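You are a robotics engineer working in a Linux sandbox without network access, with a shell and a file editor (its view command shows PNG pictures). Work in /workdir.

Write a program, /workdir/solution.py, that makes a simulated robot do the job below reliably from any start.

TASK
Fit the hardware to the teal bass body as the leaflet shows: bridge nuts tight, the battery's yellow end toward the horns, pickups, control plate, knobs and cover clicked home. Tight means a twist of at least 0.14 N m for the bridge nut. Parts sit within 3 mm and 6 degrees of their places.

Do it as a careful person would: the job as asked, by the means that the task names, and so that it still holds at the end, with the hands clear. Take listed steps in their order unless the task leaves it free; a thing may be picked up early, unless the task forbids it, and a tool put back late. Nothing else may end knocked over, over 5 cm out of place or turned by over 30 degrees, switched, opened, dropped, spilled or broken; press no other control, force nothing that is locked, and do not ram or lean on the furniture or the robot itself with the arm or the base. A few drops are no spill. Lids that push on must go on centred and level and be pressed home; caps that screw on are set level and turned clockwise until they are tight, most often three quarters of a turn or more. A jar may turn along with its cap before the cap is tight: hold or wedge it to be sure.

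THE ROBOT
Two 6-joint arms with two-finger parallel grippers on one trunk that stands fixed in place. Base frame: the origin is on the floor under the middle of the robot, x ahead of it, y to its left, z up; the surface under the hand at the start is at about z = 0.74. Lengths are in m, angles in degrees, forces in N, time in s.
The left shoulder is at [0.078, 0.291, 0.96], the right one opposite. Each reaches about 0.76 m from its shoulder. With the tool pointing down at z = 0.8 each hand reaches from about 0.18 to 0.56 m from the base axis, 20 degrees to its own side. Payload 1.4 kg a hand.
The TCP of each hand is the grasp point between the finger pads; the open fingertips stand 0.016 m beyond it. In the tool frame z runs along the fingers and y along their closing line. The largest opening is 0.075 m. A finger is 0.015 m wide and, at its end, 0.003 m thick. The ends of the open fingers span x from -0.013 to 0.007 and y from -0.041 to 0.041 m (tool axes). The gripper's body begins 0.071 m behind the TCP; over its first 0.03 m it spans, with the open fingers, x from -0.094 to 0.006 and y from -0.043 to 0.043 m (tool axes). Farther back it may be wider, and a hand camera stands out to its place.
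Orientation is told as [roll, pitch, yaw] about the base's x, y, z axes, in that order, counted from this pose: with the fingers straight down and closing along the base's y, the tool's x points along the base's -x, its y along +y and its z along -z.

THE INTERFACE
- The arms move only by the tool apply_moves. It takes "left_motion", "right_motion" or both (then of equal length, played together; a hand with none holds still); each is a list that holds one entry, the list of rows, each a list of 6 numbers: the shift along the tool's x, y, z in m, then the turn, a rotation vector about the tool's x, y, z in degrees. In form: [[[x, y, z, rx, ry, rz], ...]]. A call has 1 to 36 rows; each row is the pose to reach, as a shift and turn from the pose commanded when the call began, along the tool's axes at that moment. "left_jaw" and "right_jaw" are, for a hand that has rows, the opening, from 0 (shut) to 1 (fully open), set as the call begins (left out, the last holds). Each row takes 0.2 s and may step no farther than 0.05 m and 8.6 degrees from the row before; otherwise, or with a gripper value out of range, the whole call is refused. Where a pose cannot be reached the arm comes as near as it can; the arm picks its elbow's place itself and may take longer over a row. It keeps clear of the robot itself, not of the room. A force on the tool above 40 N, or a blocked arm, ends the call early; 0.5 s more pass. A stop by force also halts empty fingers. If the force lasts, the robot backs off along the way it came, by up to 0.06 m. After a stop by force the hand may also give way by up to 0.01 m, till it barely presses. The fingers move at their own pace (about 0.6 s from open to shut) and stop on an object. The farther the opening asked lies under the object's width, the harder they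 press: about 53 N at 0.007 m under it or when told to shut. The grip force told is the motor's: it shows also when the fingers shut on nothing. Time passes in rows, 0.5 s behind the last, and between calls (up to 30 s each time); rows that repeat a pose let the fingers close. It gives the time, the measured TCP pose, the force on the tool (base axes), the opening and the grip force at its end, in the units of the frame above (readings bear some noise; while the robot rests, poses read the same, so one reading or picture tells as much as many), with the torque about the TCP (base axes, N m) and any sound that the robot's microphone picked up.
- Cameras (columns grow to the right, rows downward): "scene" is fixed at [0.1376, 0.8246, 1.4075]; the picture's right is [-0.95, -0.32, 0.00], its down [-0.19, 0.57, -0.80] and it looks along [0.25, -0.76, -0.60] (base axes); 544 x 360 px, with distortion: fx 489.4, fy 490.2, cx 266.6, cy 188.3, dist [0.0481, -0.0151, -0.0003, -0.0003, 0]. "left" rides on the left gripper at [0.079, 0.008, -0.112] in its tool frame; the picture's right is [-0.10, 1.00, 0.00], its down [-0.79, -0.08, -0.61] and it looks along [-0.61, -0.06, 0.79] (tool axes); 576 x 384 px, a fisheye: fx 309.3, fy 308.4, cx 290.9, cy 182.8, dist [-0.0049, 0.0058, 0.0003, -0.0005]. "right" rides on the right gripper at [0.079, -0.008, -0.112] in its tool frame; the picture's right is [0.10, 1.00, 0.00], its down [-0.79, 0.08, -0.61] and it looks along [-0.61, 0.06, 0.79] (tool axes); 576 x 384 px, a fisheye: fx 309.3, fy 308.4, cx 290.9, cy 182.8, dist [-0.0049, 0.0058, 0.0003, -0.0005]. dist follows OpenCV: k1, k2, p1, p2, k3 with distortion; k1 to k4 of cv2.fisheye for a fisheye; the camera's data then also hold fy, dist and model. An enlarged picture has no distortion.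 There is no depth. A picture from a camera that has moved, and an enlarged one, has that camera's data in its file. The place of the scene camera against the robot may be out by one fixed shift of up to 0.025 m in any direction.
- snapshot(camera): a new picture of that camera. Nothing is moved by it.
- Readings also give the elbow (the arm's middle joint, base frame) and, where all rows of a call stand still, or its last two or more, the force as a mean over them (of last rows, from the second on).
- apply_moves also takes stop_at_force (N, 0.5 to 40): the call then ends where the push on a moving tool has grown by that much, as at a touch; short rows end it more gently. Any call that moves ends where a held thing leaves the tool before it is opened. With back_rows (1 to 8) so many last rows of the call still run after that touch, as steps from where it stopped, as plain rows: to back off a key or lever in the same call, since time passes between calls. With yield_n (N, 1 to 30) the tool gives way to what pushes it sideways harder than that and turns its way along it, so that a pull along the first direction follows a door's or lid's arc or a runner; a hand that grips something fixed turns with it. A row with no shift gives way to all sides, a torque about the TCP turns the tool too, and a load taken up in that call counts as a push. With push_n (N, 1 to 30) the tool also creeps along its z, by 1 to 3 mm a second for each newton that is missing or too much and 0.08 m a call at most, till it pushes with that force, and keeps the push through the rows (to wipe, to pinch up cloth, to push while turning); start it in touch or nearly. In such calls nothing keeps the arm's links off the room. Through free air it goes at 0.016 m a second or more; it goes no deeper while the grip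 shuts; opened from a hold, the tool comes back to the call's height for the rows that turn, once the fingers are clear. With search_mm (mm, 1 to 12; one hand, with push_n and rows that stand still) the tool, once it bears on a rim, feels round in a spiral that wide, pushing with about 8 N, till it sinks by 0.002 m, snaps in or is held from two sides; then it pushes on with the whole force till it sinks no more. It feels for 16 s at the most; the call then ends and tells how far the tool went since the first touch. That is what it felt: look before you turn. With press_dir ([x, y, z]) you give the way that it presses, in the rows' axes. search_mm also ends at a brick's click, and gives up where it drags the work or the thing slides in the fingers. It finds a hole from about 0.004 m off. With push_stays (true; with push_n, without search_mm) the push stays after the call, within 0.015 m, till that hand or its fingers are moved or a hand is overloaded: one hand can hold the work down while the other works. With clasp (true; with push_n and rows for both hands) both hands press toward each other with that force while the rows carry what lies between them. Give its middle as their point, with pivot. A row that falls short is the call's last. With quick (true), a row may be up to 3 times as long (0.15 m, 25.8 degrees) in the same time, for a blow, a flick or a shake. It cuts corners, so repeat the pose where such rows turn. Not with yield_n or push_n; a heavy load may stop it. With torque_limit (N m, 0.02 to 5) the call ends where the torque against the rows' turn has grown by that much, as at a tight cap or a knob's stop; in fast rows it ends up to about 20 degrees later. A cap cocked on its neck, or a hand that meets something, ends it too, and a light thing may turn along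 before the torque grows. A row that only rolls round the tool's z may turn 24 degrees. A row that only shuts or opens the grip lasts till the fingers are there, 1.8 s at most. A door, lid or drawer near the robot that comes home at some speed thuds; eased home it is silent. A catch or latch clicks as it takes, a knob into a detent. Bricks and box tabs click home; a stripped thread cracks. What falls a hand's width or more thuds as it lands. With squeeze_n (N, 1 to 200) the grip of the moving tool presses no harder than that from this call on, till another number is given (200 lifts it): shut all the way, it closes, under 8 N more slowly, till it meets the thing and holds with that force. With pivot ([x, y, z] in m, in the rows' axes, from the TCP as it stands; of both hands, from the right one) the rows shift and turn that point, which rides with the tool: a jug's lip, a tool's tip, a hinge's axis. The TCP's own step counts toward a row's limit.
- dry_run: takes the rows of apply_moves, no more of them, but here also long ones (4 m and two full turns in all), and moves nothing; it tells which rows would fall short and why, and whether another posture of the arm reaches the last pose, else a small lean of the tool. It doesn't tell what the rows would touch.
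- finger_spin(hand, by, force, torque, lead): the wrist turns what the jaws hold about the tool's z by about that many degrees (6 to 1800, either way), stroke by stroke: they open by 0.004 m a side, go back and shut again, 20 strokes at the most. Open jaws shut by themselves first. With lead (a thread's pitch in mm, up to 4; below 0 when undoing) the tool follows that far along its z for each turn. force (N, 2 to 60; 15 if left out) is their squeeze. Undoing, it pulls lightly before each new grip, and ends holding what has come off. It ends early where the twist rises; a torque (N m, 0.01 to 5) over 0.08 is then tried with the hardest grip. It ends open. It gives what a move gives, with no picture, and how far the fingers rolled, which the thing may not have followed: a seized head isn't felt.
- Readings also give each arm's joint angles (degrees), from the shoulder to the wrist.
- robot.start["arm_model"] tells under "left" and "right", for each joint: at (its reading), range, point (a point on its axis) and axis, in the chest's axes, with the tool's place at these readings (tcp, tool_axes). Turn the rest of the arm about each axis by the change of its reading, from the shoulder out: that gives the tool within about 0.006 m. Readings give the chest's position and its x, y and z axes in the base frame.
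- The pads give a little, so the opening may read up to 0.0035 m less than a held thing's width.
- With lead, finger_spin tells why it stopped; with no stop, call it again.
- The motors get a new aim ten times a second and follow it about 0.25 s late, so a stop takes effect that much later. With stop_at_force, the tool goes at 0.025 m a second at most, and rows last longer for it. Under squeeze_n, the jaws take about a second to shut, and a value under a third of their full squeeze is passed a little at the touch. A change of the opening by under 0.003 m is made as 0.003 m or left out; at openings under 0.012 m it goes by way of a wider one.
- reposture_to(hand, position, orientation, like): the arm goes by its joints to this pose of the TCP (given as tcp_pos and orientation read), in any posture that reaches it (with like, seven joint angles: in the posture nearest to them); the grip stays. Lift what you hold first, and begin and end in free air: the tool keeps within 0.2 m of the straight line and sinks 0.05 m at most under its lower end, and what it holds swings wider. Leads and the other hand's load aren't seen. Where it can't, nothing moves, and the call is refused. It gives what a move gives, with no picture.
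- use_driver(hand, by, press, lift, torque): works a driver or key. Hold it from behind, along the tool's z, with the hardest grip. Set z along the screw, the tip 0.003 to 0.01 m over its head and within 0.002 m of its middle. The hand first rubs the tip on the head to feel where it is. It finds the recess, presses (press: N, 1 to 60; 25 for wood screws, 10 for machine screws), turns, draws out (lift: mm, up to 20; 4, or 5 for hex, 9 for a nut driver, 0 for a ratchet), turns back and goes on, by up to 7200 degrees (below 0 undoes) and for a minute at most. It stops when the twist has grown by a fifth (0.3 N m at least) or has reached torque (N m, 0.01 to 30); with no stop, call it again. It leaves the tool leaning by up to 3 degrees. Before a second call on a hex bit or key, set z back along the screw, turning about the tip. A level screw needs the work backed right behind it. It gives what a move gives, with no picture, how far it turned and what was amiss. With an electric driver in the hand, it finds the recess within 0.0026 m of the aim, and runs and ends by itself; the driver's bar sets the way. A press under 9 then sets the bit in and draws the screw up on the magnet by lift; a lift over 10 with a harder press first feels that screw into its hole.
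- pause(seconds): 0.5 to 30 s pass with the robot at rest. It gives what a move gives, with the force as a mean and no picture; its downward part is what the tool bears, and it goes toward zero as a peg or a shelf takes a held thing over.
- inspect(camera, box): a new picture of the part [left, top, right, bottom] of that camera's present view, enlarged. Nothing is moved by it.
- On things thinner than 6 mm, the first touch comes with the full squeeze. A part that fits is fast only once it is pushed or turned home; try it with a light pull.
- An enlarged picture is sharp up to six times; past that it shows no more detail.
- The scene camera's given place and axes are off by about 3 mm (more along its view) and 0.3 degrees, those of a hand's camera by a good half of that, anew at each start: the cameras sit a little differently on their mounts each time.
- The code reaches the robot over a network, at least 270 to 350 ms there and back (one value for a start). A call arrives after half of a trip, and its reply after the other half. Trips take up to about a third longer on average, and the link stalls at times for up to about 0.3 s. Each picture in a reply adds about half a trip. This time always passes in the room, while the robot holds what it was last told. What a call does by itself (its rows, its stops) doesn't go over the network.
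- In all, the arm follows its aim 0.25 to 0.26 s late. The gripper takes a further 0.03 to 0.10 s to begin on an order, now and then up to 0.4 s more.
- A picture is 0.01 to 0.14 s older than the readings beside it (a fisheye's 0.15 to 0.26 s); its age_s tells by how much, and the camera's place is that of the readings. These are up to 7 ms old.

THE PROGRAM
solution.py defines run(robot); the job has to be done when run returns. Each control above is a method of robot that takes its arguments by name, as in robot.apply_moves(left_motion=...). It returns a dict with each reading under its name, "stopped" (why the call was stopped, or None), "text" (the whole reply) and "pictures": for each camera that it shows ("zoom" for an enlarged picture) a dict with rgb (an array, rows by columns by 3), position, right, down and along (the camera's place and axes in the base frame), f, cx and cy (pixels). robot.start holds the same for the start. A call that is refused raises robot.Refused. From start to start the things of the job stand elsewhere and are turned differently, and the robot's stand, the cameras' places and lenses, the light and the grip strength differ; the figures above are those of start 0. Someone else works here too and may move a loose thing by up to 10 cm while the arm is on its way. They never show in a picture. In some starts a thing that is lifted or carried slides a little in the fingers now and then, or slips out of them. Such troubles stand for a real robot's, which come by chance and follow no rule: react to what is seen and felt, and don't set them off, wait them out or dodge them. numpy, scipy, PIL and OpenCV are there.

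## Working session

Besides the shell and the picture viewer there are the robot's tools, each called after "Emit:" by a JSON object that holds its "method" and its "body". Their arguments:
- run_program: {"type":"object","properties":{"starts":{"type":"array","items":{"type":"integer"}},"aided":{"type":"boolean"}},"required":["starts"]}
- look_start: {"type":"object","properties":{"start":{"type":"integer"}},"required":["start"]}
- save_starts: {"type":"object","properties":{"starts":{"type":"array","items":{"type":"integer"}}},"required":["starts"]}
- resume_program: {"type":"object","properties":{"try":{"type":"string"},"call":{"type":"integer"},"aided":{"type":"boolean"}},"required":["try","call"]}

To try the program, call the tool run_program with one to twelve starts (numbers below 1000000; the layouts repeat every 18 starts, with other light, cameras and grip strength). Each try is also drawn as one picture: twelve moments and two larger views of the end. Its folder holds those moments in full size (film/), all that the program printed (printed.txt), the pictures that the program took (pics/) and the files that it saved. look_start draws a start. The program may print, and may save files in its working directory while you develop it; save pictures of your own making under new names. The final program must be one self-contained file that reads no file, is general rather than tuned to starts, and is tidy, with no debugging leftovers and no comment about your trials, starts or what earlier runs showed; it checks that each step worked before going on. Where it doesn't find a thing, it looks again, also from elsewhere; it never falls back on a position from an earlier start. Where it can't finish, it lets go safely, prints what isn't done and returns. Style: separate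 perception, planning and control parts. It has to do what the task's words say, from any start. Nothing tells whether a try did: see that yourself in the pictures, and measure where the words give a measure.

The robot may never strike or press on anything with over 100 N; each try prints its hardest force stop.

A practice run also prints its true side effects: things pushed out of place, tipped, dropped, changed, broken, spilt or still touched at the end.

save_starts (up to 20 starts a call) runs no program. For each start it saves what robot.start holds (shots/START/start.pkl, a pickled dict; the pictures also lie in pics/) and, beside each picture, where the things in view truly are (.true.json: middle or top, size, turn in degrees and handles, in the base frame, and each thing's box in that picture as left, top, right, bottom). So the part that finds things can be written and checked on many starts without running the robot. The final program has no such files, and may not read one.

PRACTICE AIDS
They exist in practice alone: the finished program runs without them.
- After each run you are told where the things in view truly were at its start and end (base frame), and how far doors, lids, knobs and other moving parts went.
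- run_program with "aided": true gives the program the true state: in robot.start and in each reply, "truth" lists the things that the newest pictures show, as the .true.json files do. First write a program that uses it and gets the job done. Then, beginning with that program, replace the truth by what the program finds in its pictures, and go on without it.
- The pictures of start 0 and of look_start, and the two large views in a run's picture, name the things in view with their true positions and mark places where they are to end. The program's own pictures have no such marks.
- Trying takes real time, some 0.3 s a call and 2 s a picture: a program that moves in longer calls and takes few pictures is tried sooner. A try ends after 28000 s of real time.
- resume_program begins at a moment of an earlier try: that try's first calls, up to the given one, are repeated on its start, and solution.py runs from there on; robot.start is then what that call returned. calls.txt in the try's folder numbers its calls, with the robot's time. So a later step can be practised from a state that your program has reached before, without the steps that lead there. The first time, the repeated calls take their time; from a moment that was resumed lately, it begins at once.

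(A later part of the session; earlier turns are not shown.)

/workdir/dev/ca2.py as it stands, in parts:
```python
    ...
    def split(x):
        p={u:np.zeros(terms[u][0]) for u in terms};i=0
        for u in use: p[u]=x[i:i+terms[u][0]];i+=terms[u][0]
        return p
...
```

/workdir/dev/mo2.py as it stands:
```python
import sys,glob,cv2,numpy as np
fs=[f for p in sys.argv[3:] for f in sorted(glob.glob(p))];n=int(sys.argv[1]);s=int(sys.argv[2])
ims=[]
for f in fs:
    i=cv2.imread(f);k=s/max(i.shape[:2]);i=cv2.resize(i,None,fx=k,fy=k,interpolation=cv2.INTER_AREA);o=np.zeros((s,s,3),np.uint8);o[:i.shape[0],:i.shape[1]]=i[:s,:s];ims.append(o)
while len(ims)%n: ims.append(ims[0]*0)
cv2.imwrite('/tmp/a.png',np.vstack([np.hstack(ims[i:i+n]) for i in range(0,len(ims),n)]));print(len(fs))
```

View /tmp/a.png

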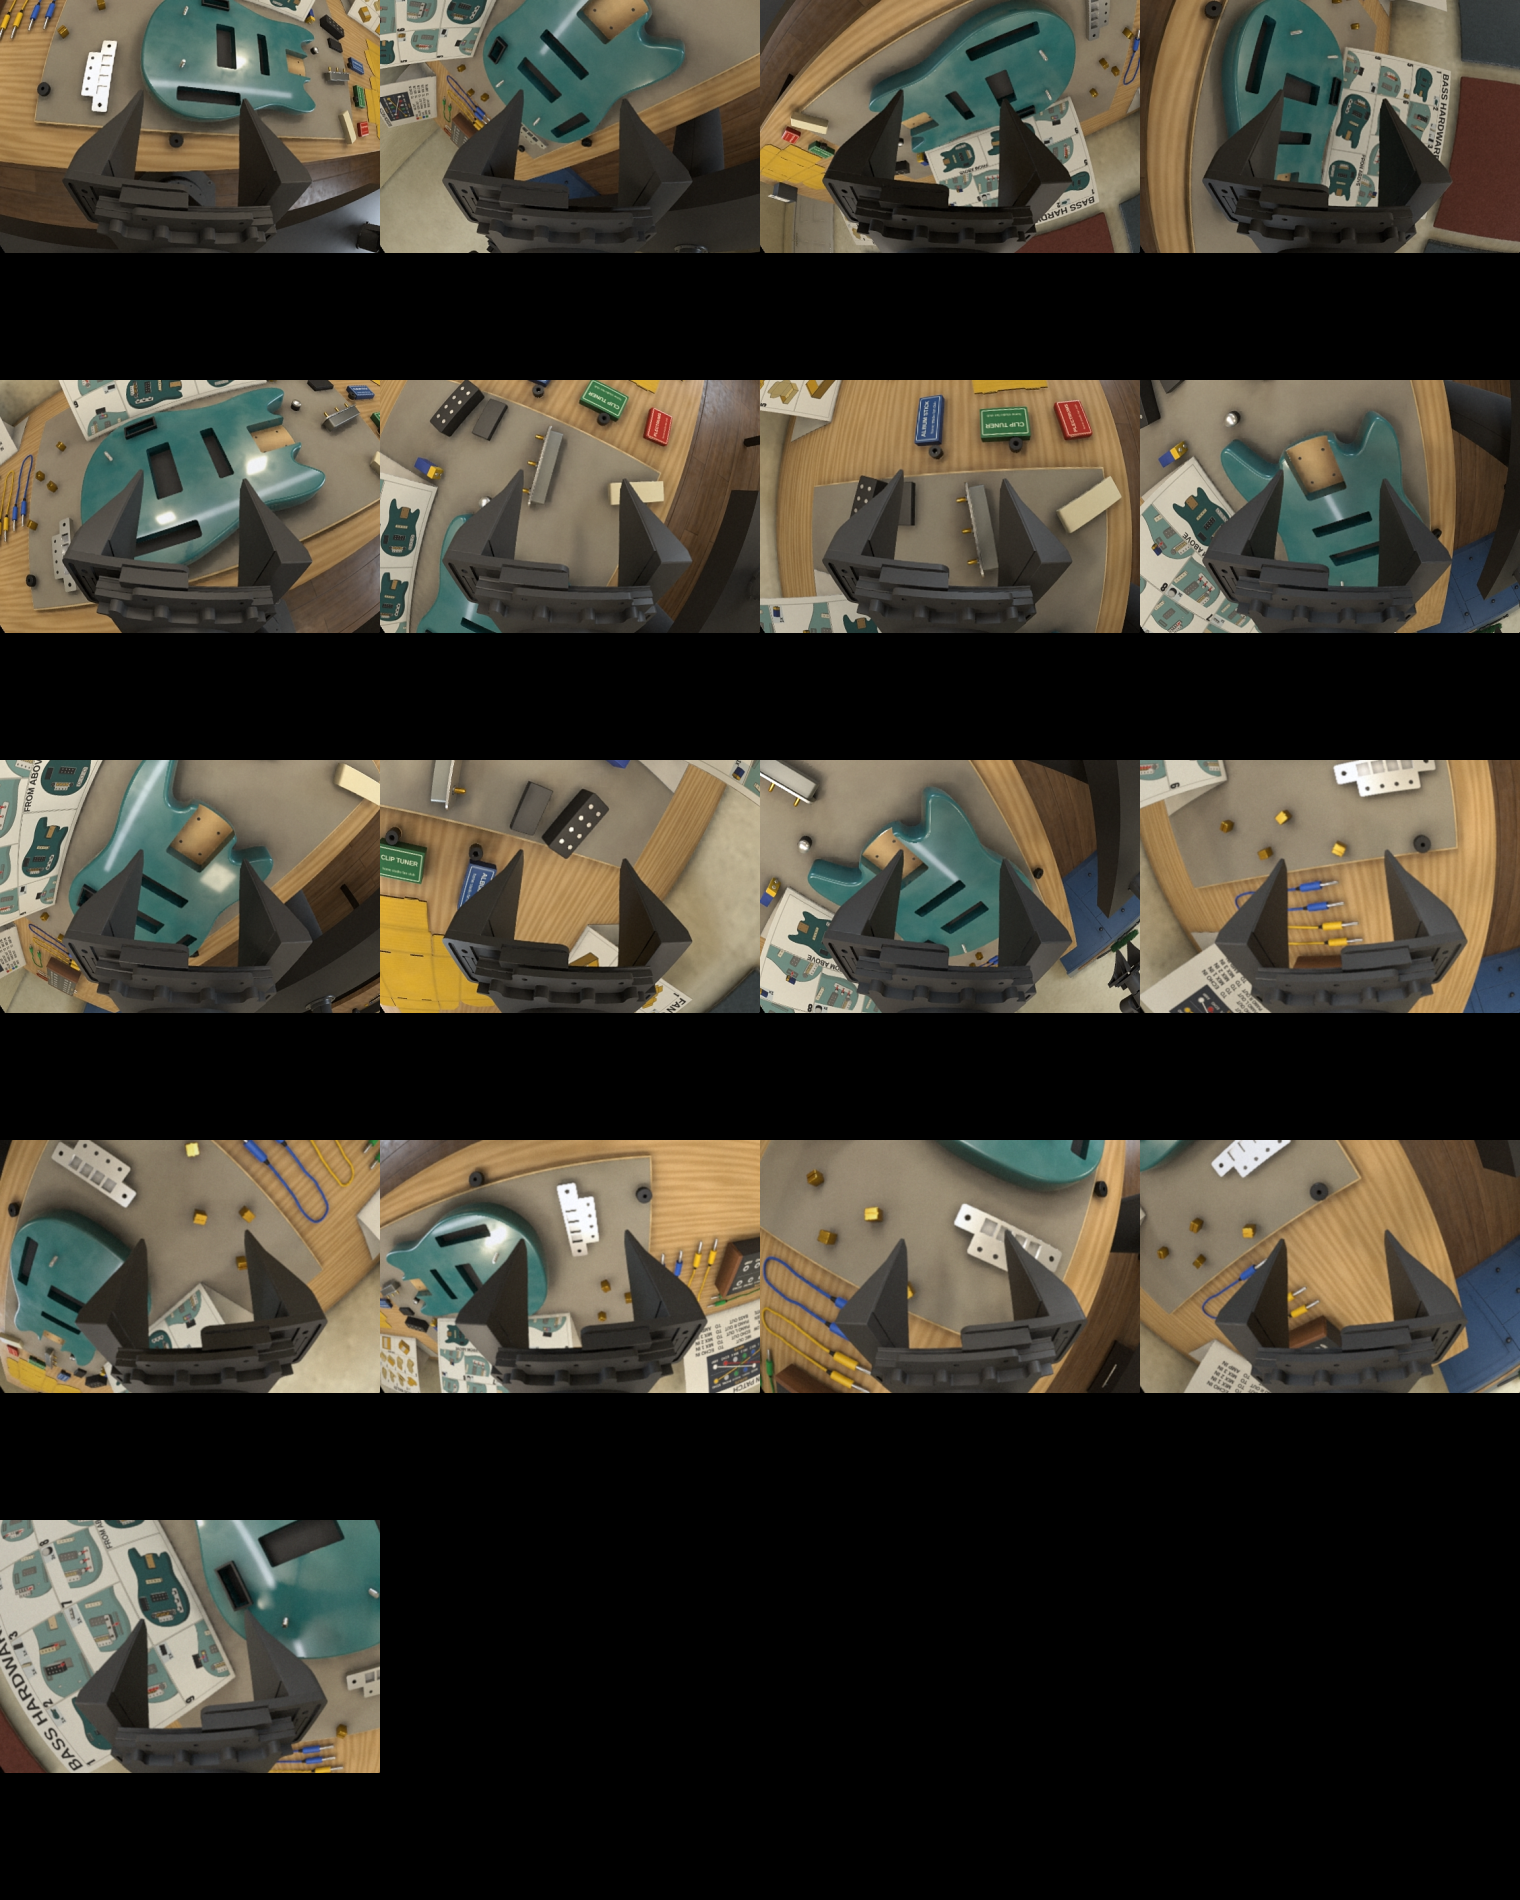

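```bash
cd /workdir/runs/051_start131/pics; ls | grep png | awk -F_ '$1>=100 && $1<=215' | tr '\n' ' '; python3 /workdir/dev/mo2.py 8 190 $(ls | grep -E "png" | awk -F_ '$1>=100 && $1<=200')
```

```text
100_zoom.png 104_zoom.png 107_zoom.png 109_zoom.png 111_zoom.png 114_zoom.png 117_zoom.png 121_zoom.png 124_zoom.png 126_zoom.png 129_zoom.png 131_zoom.png 134_zoom.png 136_zoom.png 138_zoom.png 140_zoom.png 143_zoom.png 145_zoom.png 147_zoom.png 149_zoom.png 153_zoom.png 155_zoom.png 159_zoom.png 161_zoom.png 163_zoom.png 165_zoom.png 167_zoom.png 170_zoom.png 173_zoom.png 175_zoom.png 179_zoom.png 180_right.png 183_zoom.png 184_right.png 186_zoom.png 187_right.png 191_zoom.png 208_zoom.png 209_right.png 211_zoom.png 212_right.png 215_zoom.png 37
```

View /tmp/a.png

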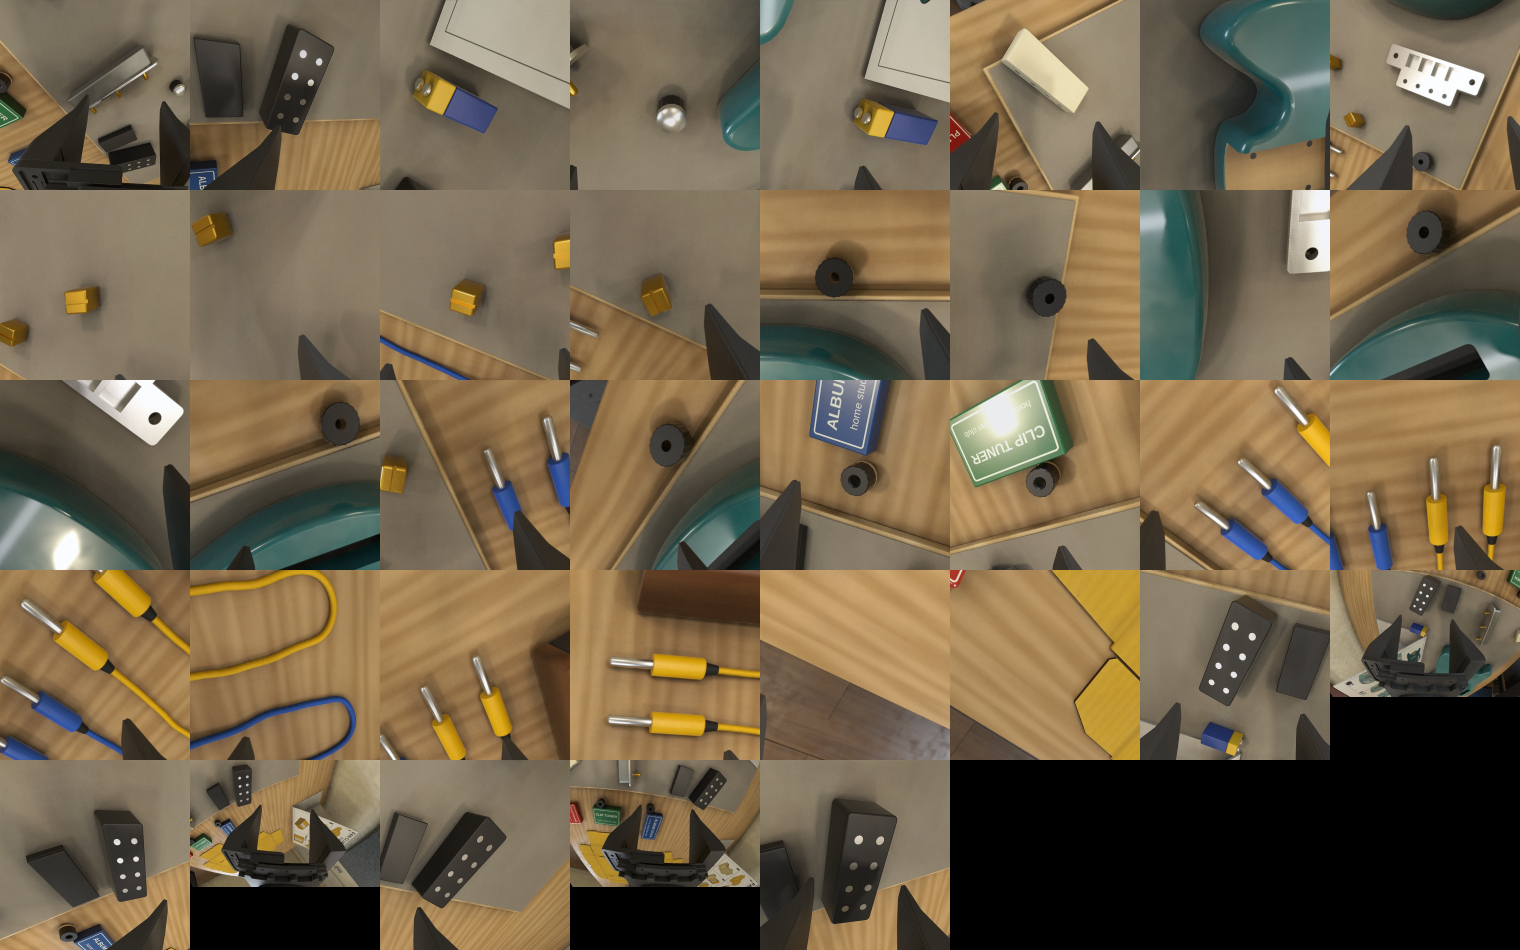

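```bash
cd /workdir/runs/051_start129/pics; L=$(ls | grep -E "zoom.png" | sort -n | awk -F_ '$1>=1130 && $1<=1275'); echo $L | sed 's/_zoom.png//g'; cd ../../051_start127/pics;  M=$(ls | grep -E "zoom.png" | sort -n | awk -F_ '$1>=330 && $1<=470'); echo $M | sed 's/_zoom.png//g'; python3 /workdir/dev/mo2.py 9 170 $(for f in $L; do echo ../../051_start129/pics/$f; done) $M
```

```text
1131 1142 1148 1151 1155 1161 1168 1176 1179 1181 1194 1196 1199 1206 1210 1213 1233 1272 1274
331 334 338 345 353 355 357 365 369 373 379 383 391 397 400 405 411 418 425 435 439
40
```

View /tmp/a.png

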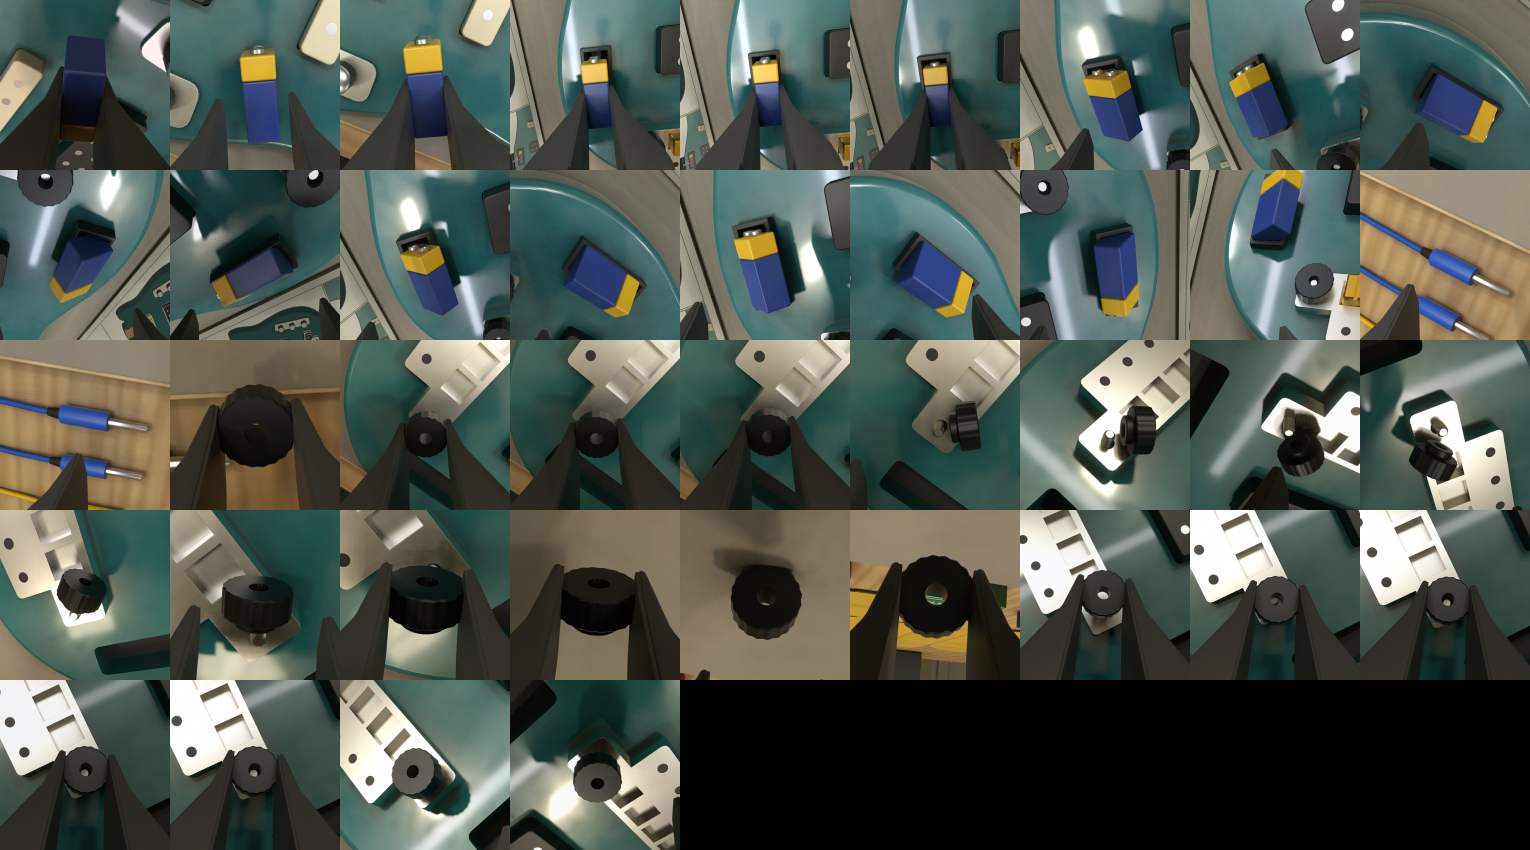

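```bash
cd /workdir && cat > dev/s11.py <<'E'
import glob,re,sys,numpy as np,collections
D=collections.defaultdict(list)
for p in sys.argv[1:]:
  for f in sorted(glob.glob(f'/workdir/runs/{p}*/log.txt')):
    kind=None;seq=[]
    def flush():
        global seq
        if len(seq)>2: D[kind].append((f.split('/')[3],[round(x,1) for x in seq[2:]]))
        seq=[]
    for l in open(f):
        if l.startswith('=='): flush();kind=' '.join(l.split()[1:-1])
        m=re.match(r'\s+aim off \((\S+) (\S+) (\S+)',l)
        if m: seq.append(float(m.group(3)))
        elif l.startswith(('  measure','  plan','  TROUBLE')): flush()
    flush()
for k,v in D.items():
    first=np.array([s[0] for _,s in v if len(s)>1]);last=np.array([s[-1] for _,s in v])
    print(k,len(v),'hops %.1f'%np.mean([len(s) for _,s in v]),'\n  first rim',np.sort(first).tolist(),'\n  last',np.sort(last).tolist())
E
python3 dev/s11.py 044 045 046 047
```

```text
wide pickup 24 hops 1.2 
  first rim [-1.4, -0.7, -0.3, -0.0] 
  last [-19.4, -19.1, -17.7, -16.2, -15.4, -14.6, -14.4, -14.3, -13.9, -13.8, -13.5, -13.2, -13.2, -13.1, -12.7, -12.0, -11.8, -11.2, -11.0, -10.9, -9.7, -8.4, -8.0, -7.1]
slim pickup 24 hops 1.2 
  first rim [-0.7, -0.4, -0.3, -0.0, 0.4] 
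  last [-18.9, -15.5, -15.4, -14.8, -14.0, -13.8, -13.6, -12.9, -12.4, -12.2, -11.5, -11.4, -11.1, -10.9, -10.1, -9.9, -9.7, -9.4, -9.3, -9.3, -8.8, -8.3, -7.1, -4.6]
bridge 24 hops 1.1 
  first rim [0.5, 0.9, 1.0] 
  last [-19.5, -19.3, -19.3, -17.7, -15.7, -15.6, -14.2, -14.0, -12.6, -11.9, -11.9, -11.3, -11.1, -11.1, -10.9, -10.8, -9.9, -9.8, -9.1, -8.6, -8.2, -7.9, -6.6, -4.5]
bridge nut 49 hops 2.2 
  first rim [-1.7, -1.7, -1.5, -1.5, -1.0, -0.6, 0.1, 0.8, 0.9, 1.0, 1.0, 1.1, 1.1, 1.1, 1.2] 
  last [-7.2, -5.2, -4.9, -4.9, -4.8, -4.7, -4.6, -4.4, -4.4, -4.4, -4.3, -4.3, -4.3, -4.2, -4.1, -4.1, -4.0, -4.0, -3.8, -3.8, -3.8, -3.7, -3.6, -3.6, -3.6, -3.5, -3.5, -3.4, -3.4, -3.4, -3.3, -3.3, -3.3, -3.2, -3.2, -3.2, -3.0, -3.0, -3.0, -2.9, -2.9, -2.8, -2.8, -2.7, -2.3, -2.2, -2.1, -2.1, 3.6]
saddle 92 hops 1.6 
  first rim [-3.0, -2.9, -2.7, -2.5, -2.5, -2.4, -2.3, -2.3, -2.2, -2.1, -2.1, -2.1, -2.0, -1.8, -1.7, -1.5, -1.4, -1.3, -1.3, -1.1, -0.7, -0.5, 0.1, 0.2, 0.3] 
  last [-9.6, -9.3, -9.2, -9.1, -8.9, -8.7, -8.7, -8.6, -8.6, -8.5, -8.5, -8.5, -8.4, -8.4, -8.3, -8.3, -8.2, -8.2, -8.2, -8.2, -8.2, -8.2, -8.1, -8.0, -7.9, -7.9, -7.8, -7.8, -7.8, -7.8, -7.7, -7.7, -7.7, -7.6, -7.6, -7.6, -7.5, -7.5, -7.5, -7.4, -7.3, -7.3, -7.3, -7.3, -7.2, -7.2, -7.2, -7.2, -7.2, -7.2, -7.2, -7.1, -7.1, -7.0, -7.0, -7.0, -6.9, -6.9, -6.9, -6.9, -6.8, -6.8, -6.8, -6.8, -6.7, -6.7, -6.6, -6.6, -6.6, -6.6, -6.6, -6.5, -6.5, -6.5, -6.4, -6.4, -6.3, -6.3, -6.1, -6.1, -5.9, -5.8, -5.8, -5.8, -5.7, -5.6, -5.2, -5.2, -4.3, -4.1, -3.8, 0.3]
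control plate 22 hops 1.5 
  first rim [-0.9, -0.3, 0.2, 0.3, 5.3] 
  last [-15.8, -15.8, -15.1, -14.6, -13.9, -13.3, -12.9, -12.2, -11.8, -11.6, -11.5, -11.4, -11.3, -10.9, -10.4, -10.3, -9.3, -8.0, -8.0, -7.5, -6.9, -6.4]
knob 66 hops 1.5 
  first rim [-4.9, -2.1, -1.6, -1.1, -0.8, -0.3, 0.4, 0.7, 11.3] 
  last [-16.9, -13.6, -13.3, -12.2, -11.8, -11.7, -11.2, -11.0, -11.0, -10.9, -10.9, -10.9, -10.9, -10.9, -10.7, -10.7, -10.6, -10.5, -10.5, -10.5, -10.5, -10.5, -10.4, -10.4, -10.3, -10.3, -10.2, -10.1, -10.1, -10.1, -10.1, -10.1, -10.0, -10.0, -10.0, -9.9, -9.8, -9.8, -9.7, -9.6, -9.5, -9.4, -9.4, -9.3, -9.2, -9.1, -9.1, -9.0, -9.0, -9.0, -8.9, -8.8, -8.8, -8.6, -8.4, -8.3, -8.2, -8.2, -7.4, -6.5, -6.4, -6.4, -5.9, -5.7, -5.4, 5.8]
battery 22 hops 2.6 
  first rim [-3.1, -0.8, 0.4, 0.8] 
  last [-16.4, -16.3, -14.9, -14.0, -14.0, -13.6, -13.4, -13.0, -12.3, -12.2, -11.8, -11.4, -11.3, -11.2, -10.2, -9.3, -8.2, -8.0, -7.5, -6.8, -1.3, 0.3]
battery cover 23 hops 6.4 
  first rim [-3.5, -2.9, -2.1, -2.0, -1.7, -1.6, -1.6, -1.2, -1.2, -0.9, -0.9, -0.6, -0.4, -0.3, -0.2, -0.1, -0.0, 0.2, 0.3, 0.7] 
  last [-8.2, -8.1, -7.9, -7.9, -7.7, -7.6, -7.6, -7.2, -7.1, -6.9, -6.8, -6.7, -6.6, -6.5, -6.5, -6.5, -6.5, -6.3, -5.3, -4.9, -1.1, -1.0, 0.2]
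```

```bash
cd /workdir && python3 - <<'E'
import glob,re
n=0
for f in sorted(glob.glob('/workdir/runs/04[67]*/log.txt')):
    kind=None;seq=[]
    def flush():
        global seq,n
        if len(seq)>4 and kind in('bridge nut','saddle','battery') and n<14:
            n+=1;print(f.split('/')[3],kind);print('\n'.join(s[10:115] for s in seq[1:9]))
        seq=[]
    for l in open(f):
        if l.startswith('=='): flush();kind=' '.join(l.split()[1:-1])
        if l.startswith('   aim off'): seq.append(l.rstrip())
        elif l.startswith(('  measure','  plan','  TROUBLE')): flush()
E
sed -n '/^def fit_held/,/^def /p' src/*.py
```

```text
046_start56 bridge nut
 (0.3 2.9 10.0 5.8 -1.3 0.0) held (2.5 0.6 -1.9 -0.1 -5.8 -0.0) 0.76 seat (-0.8 -1.0 -0.5) 0.45 0.73
 (1.0 0.1 -1.0 0.5 0.1 0.0) held (0.1 -0.3 -0.1 -0.1 -0.5 -0.1) 0.75 seat (-0.7 -0.1 -0.4) 0.55 0.70
 (-4.2 -0.2 2.8 -0.2 -0.0 -0.0) held (-0.8 0.0 0.9 0.0 -0.1 0.0) 0.73 seat (-0.4 0.0 -0.5) 0.51 0.72
 (1.2 0.1 -0.8 0.8 -0.2 0.0) held (1.8 0.2 -2.3 -0.1 -0.1 -0.1) 0.73 seat (-1.0 0.3 -0.8) 0.54 0.69
 (1.0 0.2 -0.8 0.4 -0.0 0.0) held (0.1 -0.3 0.7 -0.1 -0.4 -0.1) 0.75 seat (-0.1 1.2 -0.5) 0.54 0.71
 (1.3 0.3 0.1 0.4 -0.6 -0.0) held (-0.4 0.4 1.0 -0.2 -0.5 -0.1) 0.77 seat (-1.3 -0.2 -0.9) 0.52 0.69
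 (1.1 0.3 -0.6 0.7 -0.4 0.0) held (-0.2 -0.4 -0.3 -0.1 -0.3 -0.0) 0.77 seat (-0.7 0.4 -0.6) 0.52 0.73
 (0.9 0.2 -1.2 0.6 -0.2 0.0) held (-0.5 0.0 0.6 -0.0 -0.3 0.0) 0.77 seat (-0.9 0.9 -0.2) 0.55 0.73
046_start56 bridge nut
 (0.4 0.8 4.4 0.8 0.3 0.0) held (0.2 -0.2 0.1 -0.1 -0.5 -0.1) 0.64 seat (-1.5 -0.4 1.0) 0.52 0.70
 (0.7 -0.0 -1.5 0.6 0.2 0.0) held (-0.1 -0.2 -0.2 -0.2 -0.3 -0.2) 0.71 seat (-1.9 0.2 -0.2) 0.52 0.70
 (-3.1 -0.9 3.3 2.4 -1.1 -0.0) held (0.5 0.0 0.1 -0.1 -3.0 -0.1) 0.68 seat (-1.9 0.5 0.4) 0.60 0.73
 (0.6 0.4 -1.3 1.5 -0.0 -0.0) held (1.3 -0.2 -1.3 -0.1 -1.7 -0.1) 0.73 seat (-1.7 1.5 -0.1) 0.54 0.74
 (0.5 0.3 -1.3 0.9 0.2 -0.0) held (-0.7 0.3 1.1 -0.2 -0.8 -0.3) 0.76 seat (-2.4 0.7 0.5) 0.62 0.74
 (0.4 0.6 -1.0 1.3 0.1 -0.0) held (-0.0 -0.1 0.8 -0.3 -1.7 -0.4) 0.75 seat (-2.7 0.4 0.7) 0.61 0.75
 (-0.9 -2.5 2.7 -1.8 0.3 0.0) held (-1.0 -0.0 1.2 -0.1 0.6 -0.1) 0.71 seat (-2.8 0.4 0.7) 0.66 0.76
 (-0.3 0.9 0.1 1.5 -0.6 -0.0) held (1.1 0.1 -1.1 -0.0 -1.5 -0.0) 0.70 seat (-2.4 2.0 0.2) 0.62 0.76
046_start60 bridge nut
 (-0.6 0.8 5.7 1.5 -2.2 0.0) held (-0.7 -0.2 0.2 0.1 2.8 -0.1) 0.70 seat (0.3 -0.1 0.2) 0.72 0.80
 (-0.5 -2.5 0.8 -2.4 3.0 -0.0) held (0.5 0.2 0.5 -0.2 -3.7 0.1) 0.74 seat (0.9 0.6 -0.9) 0.66 0.80
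 (3.5 -2.8 0.6 1.5 -2.9 0.0) held (-0.2 -0.2 -0.6 -0.1 3.4 0.1) 0.75 seat (-0.1 -0.2 -0.8) 0.72 0.83
 (-1.3 -0.3 -4.3 -0.7 1.1 -0.0) held (0.6 -0.0 0.3 0.0 -1.3 0.1) 0.72 seat (0.5 0.5 -0.6) 0.65 0.81
046_start60 bridge nut
 (-0.2 0.1 3.8 0.3 -0.1 0.0) held (-0.2 0.2 0.0 -0.0 0.1 -0.0) 0.75 seat (0.9 -1.1 0.9) 0.89 0.77
 (0.6 -2.9 1.1 -0.2 -0.0 0.0) held (-0.7 0.1 -0.3 0.1 0.1 -0.0) 0.71 seat (0.1 -1.2 0.1) 0.89 0.73
 (1.2 -5.4 -0.1 -0.5 0.6 0.0) held (0.8 -0.4 0.2 -0.1 -0.3 0.0) 0.68 seat (0.0 -0.6 -0.4) 0.89 0.91
 (-0.7 0.2 -3.6 -1.0 0.4 0.0) held (0.6 0.2 -0.0 0.1 -0.7 0.1) 0.68 seat (0.2 -0.7 -0.4) 0.89 0.77
046_start60 saddle
 (-0.2 -1.3 4.0 0.2 1.3 0.3) held (0.4 -0.8 0.8 -0.3 1.3 -0.1) 0.88 seat (2.0 0.1 0.3) 0.85 0.85
 (1.0 -0.8 -1.7 -0.1 -1.2 0.2) held (-0.1 0.2 -0.3 -0.1 -1.0 0.2) 0.89 seat (0.8 0.4 -0.3) 0.88 0.80
 (-2.9 0.3 0.3 0.3 1.8 -0.4) held (0.1 0.1 0.5 -0.0 1.5 0.1) 0.88 seat (1.7 0.9 -0.7) 0.87 0.83
 (0.7 -0.6 -0.0 0.1 -0.3 0.0) held (0.2 -0.2 0.2 -0.1 -0.3 0.0) 0.89 seat (0.6 0.2 -0.8) 0.88 0.80
 (-0.7 -1.4 -0.0 -0.4 0.7 -0.3) held (0.1 -0.1 0.2 0.0 0.2 0.0) 0.89 seat (1.7 0.7 -0.7) 0.87 0.82
 (-2.2 -0.1 -6.3 -0.2 0.7 -0.2) held (-0.2 0.0 -0.3 0.0 0.3 -0.0) 0.89 seat (1.1 0.6 -0.6) 0.88 0.80
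046_start60 battery
 (0.0 0.1 7.5 -0.4 0.1 0.2) held (-0.2 -0.6 -0.1 -0.1 0.2 -0.1) 0.72 seat (-0.7 0.1 -1.7) 0.39
 (0.3 2.6 -0.8 0.5 -0.0 0.3) held (0.1 0.0 -0.2 0.0 -0.1 0.0) 0.72 seat (-0.2 -0.8 0.3) 0.32
 (-0.4 0.3 -0.3 0.0 0.2 -0.0) held (-0.5 -0.1 0.9 -0.1 0.0 0.1) 0.71 seat (-0.2 -0.6 0.2) 0.34
 (-1.1 -1.6 0.6 -0.1 0.4 -0.1) held (0.1 0.1 -0.1 -0.0 -0.0 0.1) 0.70 seat (0.1 -0.7 -0.5) 0.42
 (1.4 1.9 -1.4 0.2 0.0 0.3) held (0.3 -0.0 -0.1 -0.1 -0.1 -0.0) 0.71 seat (-0.3 -1.2 1.0) 0.32
 (-0.5 0.7 1.2 0.1 -0.5 -0.4) held (-0.9 -0.1 0.6 0.2 0.1 -0.1) 0.71 seat (-1.0 0.1 -0.9) 0.45
 (-0.6 -1.1 0.9 0.3 0.8 0.1) held (0.4 0.1 -0.1 0.0 -0.1 0.0) 0.70 seat (0.2 -0.3 -1.7) 0.49
 (-0.4 -1.0 1.4 -0.1 -0.2 -0.1) held (0.5 0.1 -0.8 0.0 -0.1 0.0) 0.69 seat (-1.0 0.5 -2.1) 0.46
046_start60 battery
 (-1.4 -1.1 4.4 -0.3 0.3 -0.2) held (-0.3 -0.3 -0.2 0.1 -0.0 0.2) 0.75 seat (-0.1 -0.0 26.1) 0.45
 (0.2 -1.6 0.8 -0.0 -0.5 0.4) held (0.1 0.5 0.3 -0.3 -0.0 -0.1) 0.75 seat (-0.6 0.9 25.1) 0.44
 (0.5 1.7 -0.4 0.2 0.2 0.3) held (0.7 -0.0 -0.2 -0.2 -0.0 -0.3) 0.75 seat (0.6 -0.6 25.6) 0.34
 (0.7 -2.7 0.5 0.1 -0.1 0.0) held (-0.4 -0.4 -0.4 -0.1 0.0 -0.1) 0.77 seat (-0.1 0.7 25.7) 0.50
 (0.3 -0.2 0.2 -0.1 -0.4 -0.1) held (0.5 0.2 0.0 0.0 -0.1 -0.0) 0.75 seat (-0.5 0.6 25.2) 0.45
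 (-0.8 0.8 -0.1 0.0 -0.0 -0.1) held (0.2 -0.1 -0.4 -0.0 0.0 -0.0) 0.74 seat (-0.3 0.5 25.6) 0.48
 (0.7 1.5 0.1 0.3 -0.4 -0.0) held (0.1 0.4 -0.4 0.1 -0.1 0.1) 0.77 seat (-0.2 0.4 25.8) 0.47
 (-0.5 -0.8 0.1 -0.1 -0.1 0.3) held (0.2 -0.2 0.2 0.0 -0.1 -0.1) 0.78 seat (0.5 -0.3 25.4) 0.39
046_start73 bridge nut
 (-1.1 -1.8 2.0 -0.1 0.4 0.0) held (0.1 0.1 0.0 0.0 0.2 0.0) 0.71 seat (1.9 -0.7 2.9) 0.51 0.77
 (1.8 0.7 -0.6 1.0 -0.2 0.0) held (-0.1 0.1 -0.1 0.1 0.1 0.1) 0.71 seat (0.6 -1.3 0.2) 0.51 0.79
 (-4.6 -0.2 -0.7 0.5 -0.4 0.0) held (-0.5 0.0 0.5 0.1 -0.4 0.0) 0.73 seat (0.4 -1.2 -0.4) 0.54 0.81
 (-0.3 -0.4 -4.4 -0.4 -0.4 -0.0) held (0.9 0.3 -1.3 0.1 0.1 0.1) 0.70 seat (1.0 -0.3 0.9) 0.53 0.74
046_start76 bridge nut
 (1.4 0.1 4.6 -0.3 -0.2 -0.0) held (0.1 0.0 0.0 0.0 -0.1 -0.0) 0.78 seat (0.0 -0.0 -0.5) 0.79 0.78
 (2.7 -0.5 1.2 0.2 -0.3 0.0) held (-0.0 0.2 -0.2 0.1 -0.0 -0.0) 0.77 seat (-0.6 0.0 -1.2) 0.80 0.78
 (0.3 4.9 0.4 -0.4 -0.5 -0.0) held (0.5 -0.0 -0.3 0.0 -0.5 -0.0) 0.76 seat (-0.4 0.8 -1.4) 0.80 0.77
 (1.7 -0.2 -4.1 -0.4 -1.5 -0.0) held (0.2 -0.2 0.1 -0.1 -1.4 0.0) 0.75 seat (-0.9 0.6 -1.2) 0.78 0.82
046_start76 saddle
 (0.7 -0.8 6.7 0.1 -0.6 0.1) held (-0.0 0.0 -0.5 0.0 -0.3 -0.1) 0.72 seat (-1.3 0.6 -0.5) 0.76 0.86
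 (-0.6 0.5 -2.3 -0.1 -0.2 -0.2) held (-0.0 -0.0 -0.3 -0.0 -0.2 0.0) 0.76 seat (-1.8 0.8 -0.5) 0.00 0.87
 (1.3 -0.1 -0.8 0.1 0.2 -0.1) held (0.0 -0.0 0.5 -0.0 0.5 0.0) 0.76 seat (-1.9 0.4 -0.8) 0.79 0.89
 (-1.4 0.3 -5.2 -0.1 0.5 0.2) held (-0.0 -0.0 0.3 -0.0 0.5 0.0) 0.75 seat (-1.8 0.7 -0.9) 0.80 0.87
047_start115 bridge nut
 (1.9 -0.0 6.4 -0.3 -0.0 0.0) held (-0.0 0.0 -0.5 0.1 -0.3 0.0) 0.60 seat (0.3 -1.6 0.8) 0.57 0.64
 (-0.3 0.6 -1.7 -0.5 0.2 0.0) held (0.2 -0.2 0.8 -0.3 -0.9 -0.1) 0.57 seat (0.3 0.3 -0.3) 0.55 0.63
 (4.0 -2.1 3.9 0.0 -0.0 0.0) held (-0.0 0.1 -0.2 -0.1 -0.3 -0.0) 0.58 seat (0.2 -0.1 -0.3) 0.57 0.65
 (-0.6 -0.2 -3.0 -0.4 0.4 -0.0) held (0.1 -0.1 0.5 -0.3 -0.6 -0.1) 0.59 seat (0.3 0.2 0.1) 0.54 0.63
047_start116 bridge nut
 (-0.5 -0.6 5.9 -0.1 0.3 -0.0) held (-0.0 0.3 0.3 0.0 0.2 -0.0) 0.67 seat (-0.1 1.8 -1.5) 0.67 0.70
 (-1.5 -1.3 -1.5 -0.7 2.7 0.0) held (-0.3 -0.2 -0.1 -0.1 2.3 0.1) 0.75 seat (-0.4 -0.1 -1.8) 0.64 0.68
 (-1.2 5.8 2.9 0.6 -0.3 0.0) held (0.0 -0.3 0.2 -0.0 0.0 0.0) 0.72 seat (-0.8 -0.2 -0.6) 0.66 0.71
 (-0.9 -1.2 -2.2 -1.1 2.2 0.0) held (-0.3 0.2 -0.2 -0.0 2.0 -0.0) 0.75 seat (-0.7 -0.1 -1.9) 0.62 0.67
047_start116 saddle
 (-0.2 -1.5 6.6 -0.1 2.6 0.0) held (-0.4 -0.3 -0.1 0.1 2.6 -0.1) 0.75 seat (-0.8 -0.3 0.0) 0.69 0.90
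 (1.7 -0.2 0.2 0.0 0.5 -0.1) held (0.0 0.2 0.8 -0.0 0.7 0.0) 0.75 seat (-1.0 0.0 -0.7) 0.68 0.90
 (-0.3 -0.1 0.4 -0.1 0.6 0.2) held (-0.2 -0.1 -0.7 -0.0 0.6 0.0) 0.76 seat (-0.8 -0.2 -0.7) 0.67 0.90
 (0.5 0.4 -0.4 0.1 -0.0 0.1) held (0.0 -0.1 0.3 -0.0 0.1 0.0) 0.74 seat (-1.4 -0.6 -0.8) 0.67 0.90
 (0.7 -0.0 -0.5 -0.2 -0.1 -0.1) held (0.1 -0.0 0.5 -0.0 0.3 0.0) 0.72 seat (-1.1 -0.4 -0.6) 0.66 0.90
 (0.8 -0.3 0.2 0.0 -0.2 -0.2) held (-0.0 0.2 -0.2 -0.0 -0.0 0.1) 0.74 seat (-1.1 -0.3 -0.6) 0.67 0.90
 (0.0 0.1 -0.1 0.0 -0.6 0.2) held (0.1 0.2 0.1 -0.0 -0.5 0.1) 0.73 seat (-1.4 -0.4 -0.7) 0.67 0.90
 (-2.5 1.2 -5.8 -0.4 0.6 -0.1) held (-0.2 -0.0 -0.4 -0.0 0.9 0.0) 0.73 seat (-1.2 -0.0 -0.8) 0.66 0.90
047_start122 saddle
 (-0.7 -0.4 5.2 0.3 1.3 -0.2) held (-0.2 0.1 0.2 -0.0 1.0 0.0) 0.73 seat (1.2 -0.1 -0.3) 0.68 0.90
 (2.0 -0.2 -1.1 -0.4 0.9 0.1) held (-0.1 -0.1 0.6 0.0 1.5 -0.0) 0.74 seat (0.9 0.0 -0.8) 0.67 0.90
 (1.0 0.0 0.3 0.3 0.1 -0.0) held (-0.0 0.2 0.3 -0.1 0.2 0.1) 0.76 seat (0.8 -0.5 -1.1) 0.66 0.90
 (-1.5 0.8 -6.6 0.1 0.2 0.1) held (-0.1 0.0 -0.6 0.1 0.1 -0.1) 0.72 seat (0.6 -0.6 -0.4) 0.66 0.90
def fit_held(kind, pose, tool, down, view, play, blockers):
    """Fit a part between the fingers. It may have slid or swung, but that has to show clearly."""
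    slide, pivot = np.r_[down, 0, 0, 0] * 2.5 * MM, apply(tool, 0.008 * Z)
    prior = np.linalg.inv(np.linalg.inv(doubt((play, 0.4, play), (0.5, 3, 0.5), tool))
                          + np.outer(slide, slide))

    def oddness(other):
        return np.dot(gap(other @ shift(kind.middle), pose @ shift(kind.middle)), (8, 0.015))

    asides = np.arange(0.0025, kind.size / 4, 0.005)
    moves = [*np.outer((0, 0.004, 0.008, 0.012), down), *np.outer([asides, -asides], tool[:3, 0]),
             *np.outer((-0.0015, 0.0015), tool[:3, 1])]
    best = fit_part(kind, pose, view, prior, (2, 1.5, 1, 0.7, 0.5), pivot, blockers)
    for swung, move in product((0, -12, 12), moves):
        guess = shift(pivot + move) @ turn(tool[:3, 1], swung) @ shift(-pivot) @ pose
        if best.support - oddness(best.pose) < 0.8 - oddness(guess):
            fit = fit_part(kind, guess, view, prior / 3, (3, 2, 1.5, 1, 0.7, 0.5), pivot, blockers)
            if fit.support - oddness(fit.pose) > best.support - oddness(best.pose) + 0.02:
                best = fit
    return best


# ======================================================================================
# Perception: the bass body, and the arms' errors as measured against it
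# ======================================================================================

class Grid:
    """Square cells over the workplace; rows run along the base's x."""

    LOW, HIGH = np.array([-0.3, -0.9]), np.array([1.1, 0.9])

    def __init__(self, cell):
        self.cell = cell
        self.shape = tuple(np.round((self.HIGH - self.LOW) / cell).astype(int))

    def place(self, index):
        return self.LOW + (np.asarray(index) + 0.5) * self.cell

    def index(self, points):
        cells = ((points[..., :2] - self.LOW) / self.cell).astype(int)
        return tuple(np.clip(cells[..., k], 0, self.shape[k] - 1) for k in (0, 1))

    def points(self, height):
        places = self.place(np.stack(np.indices(self.shape), -1))
        return np.concatenate([places, np.full(self.shape + (1,), height)], -1)

    def fill(self, image, outline, value):
        cells = (outline[:, :2] - self.LOW) / self.cell - 0.5
        cv2.fillPoly(image, [np.round(cells[:, ::-1] * 16).astype(np.int32)], value, shift=4)

    def lay_out(self, view, image, height):
        """An image of that view spread over the level at this height; zero where unseen."""
        points = self.points(height)
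        ahead = (points - view.eye) @ view.pose[:3, 2] > 0.03
        pixels = np.where(ahead[..., None], view.project(points), -9).astype(np.float32)
        return cv2.remap(image.astype(np.float32), pixels, None, cv2.INTER_LINEAR)


class Assembly:
    """The edges of the body and of the parts placed in it, as seen from about one point."""

    def __init__(self, placed, eye):
        self.step, pieces, placed = BODY.step, [], [(BODY, np.eye(4))] + placed
        for shape, pose in placed:
            edges, axes = shape.edges(apply(inverse(pose), eye)), pose[:3, :3].T
            edges = Edges(apply(pose, edges.points), edges.along @ axes, edges.outward @ axes,
                          edges.weight * shape.step / self.step, edges.contrast)
            for other, place in placed + [(BODY_BLOCK, np.eye(4))] * (shape is not BODY):
                if place is not pose:
                    back, margin = inverse(place), (1 if shape is BODY else -0.3) * MM
                    edges = edges[~other.hides(apply(back, eye), apply(back, edges.points), margin)]
            pieces.append(vars(edges).values())
        self.shown = Edges(*map(np.concatenate, zip(*pieces)))

    def edges(self, _):
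        return self.shown


def fit_assembly(view, body, placed, pivot, blockers):
```

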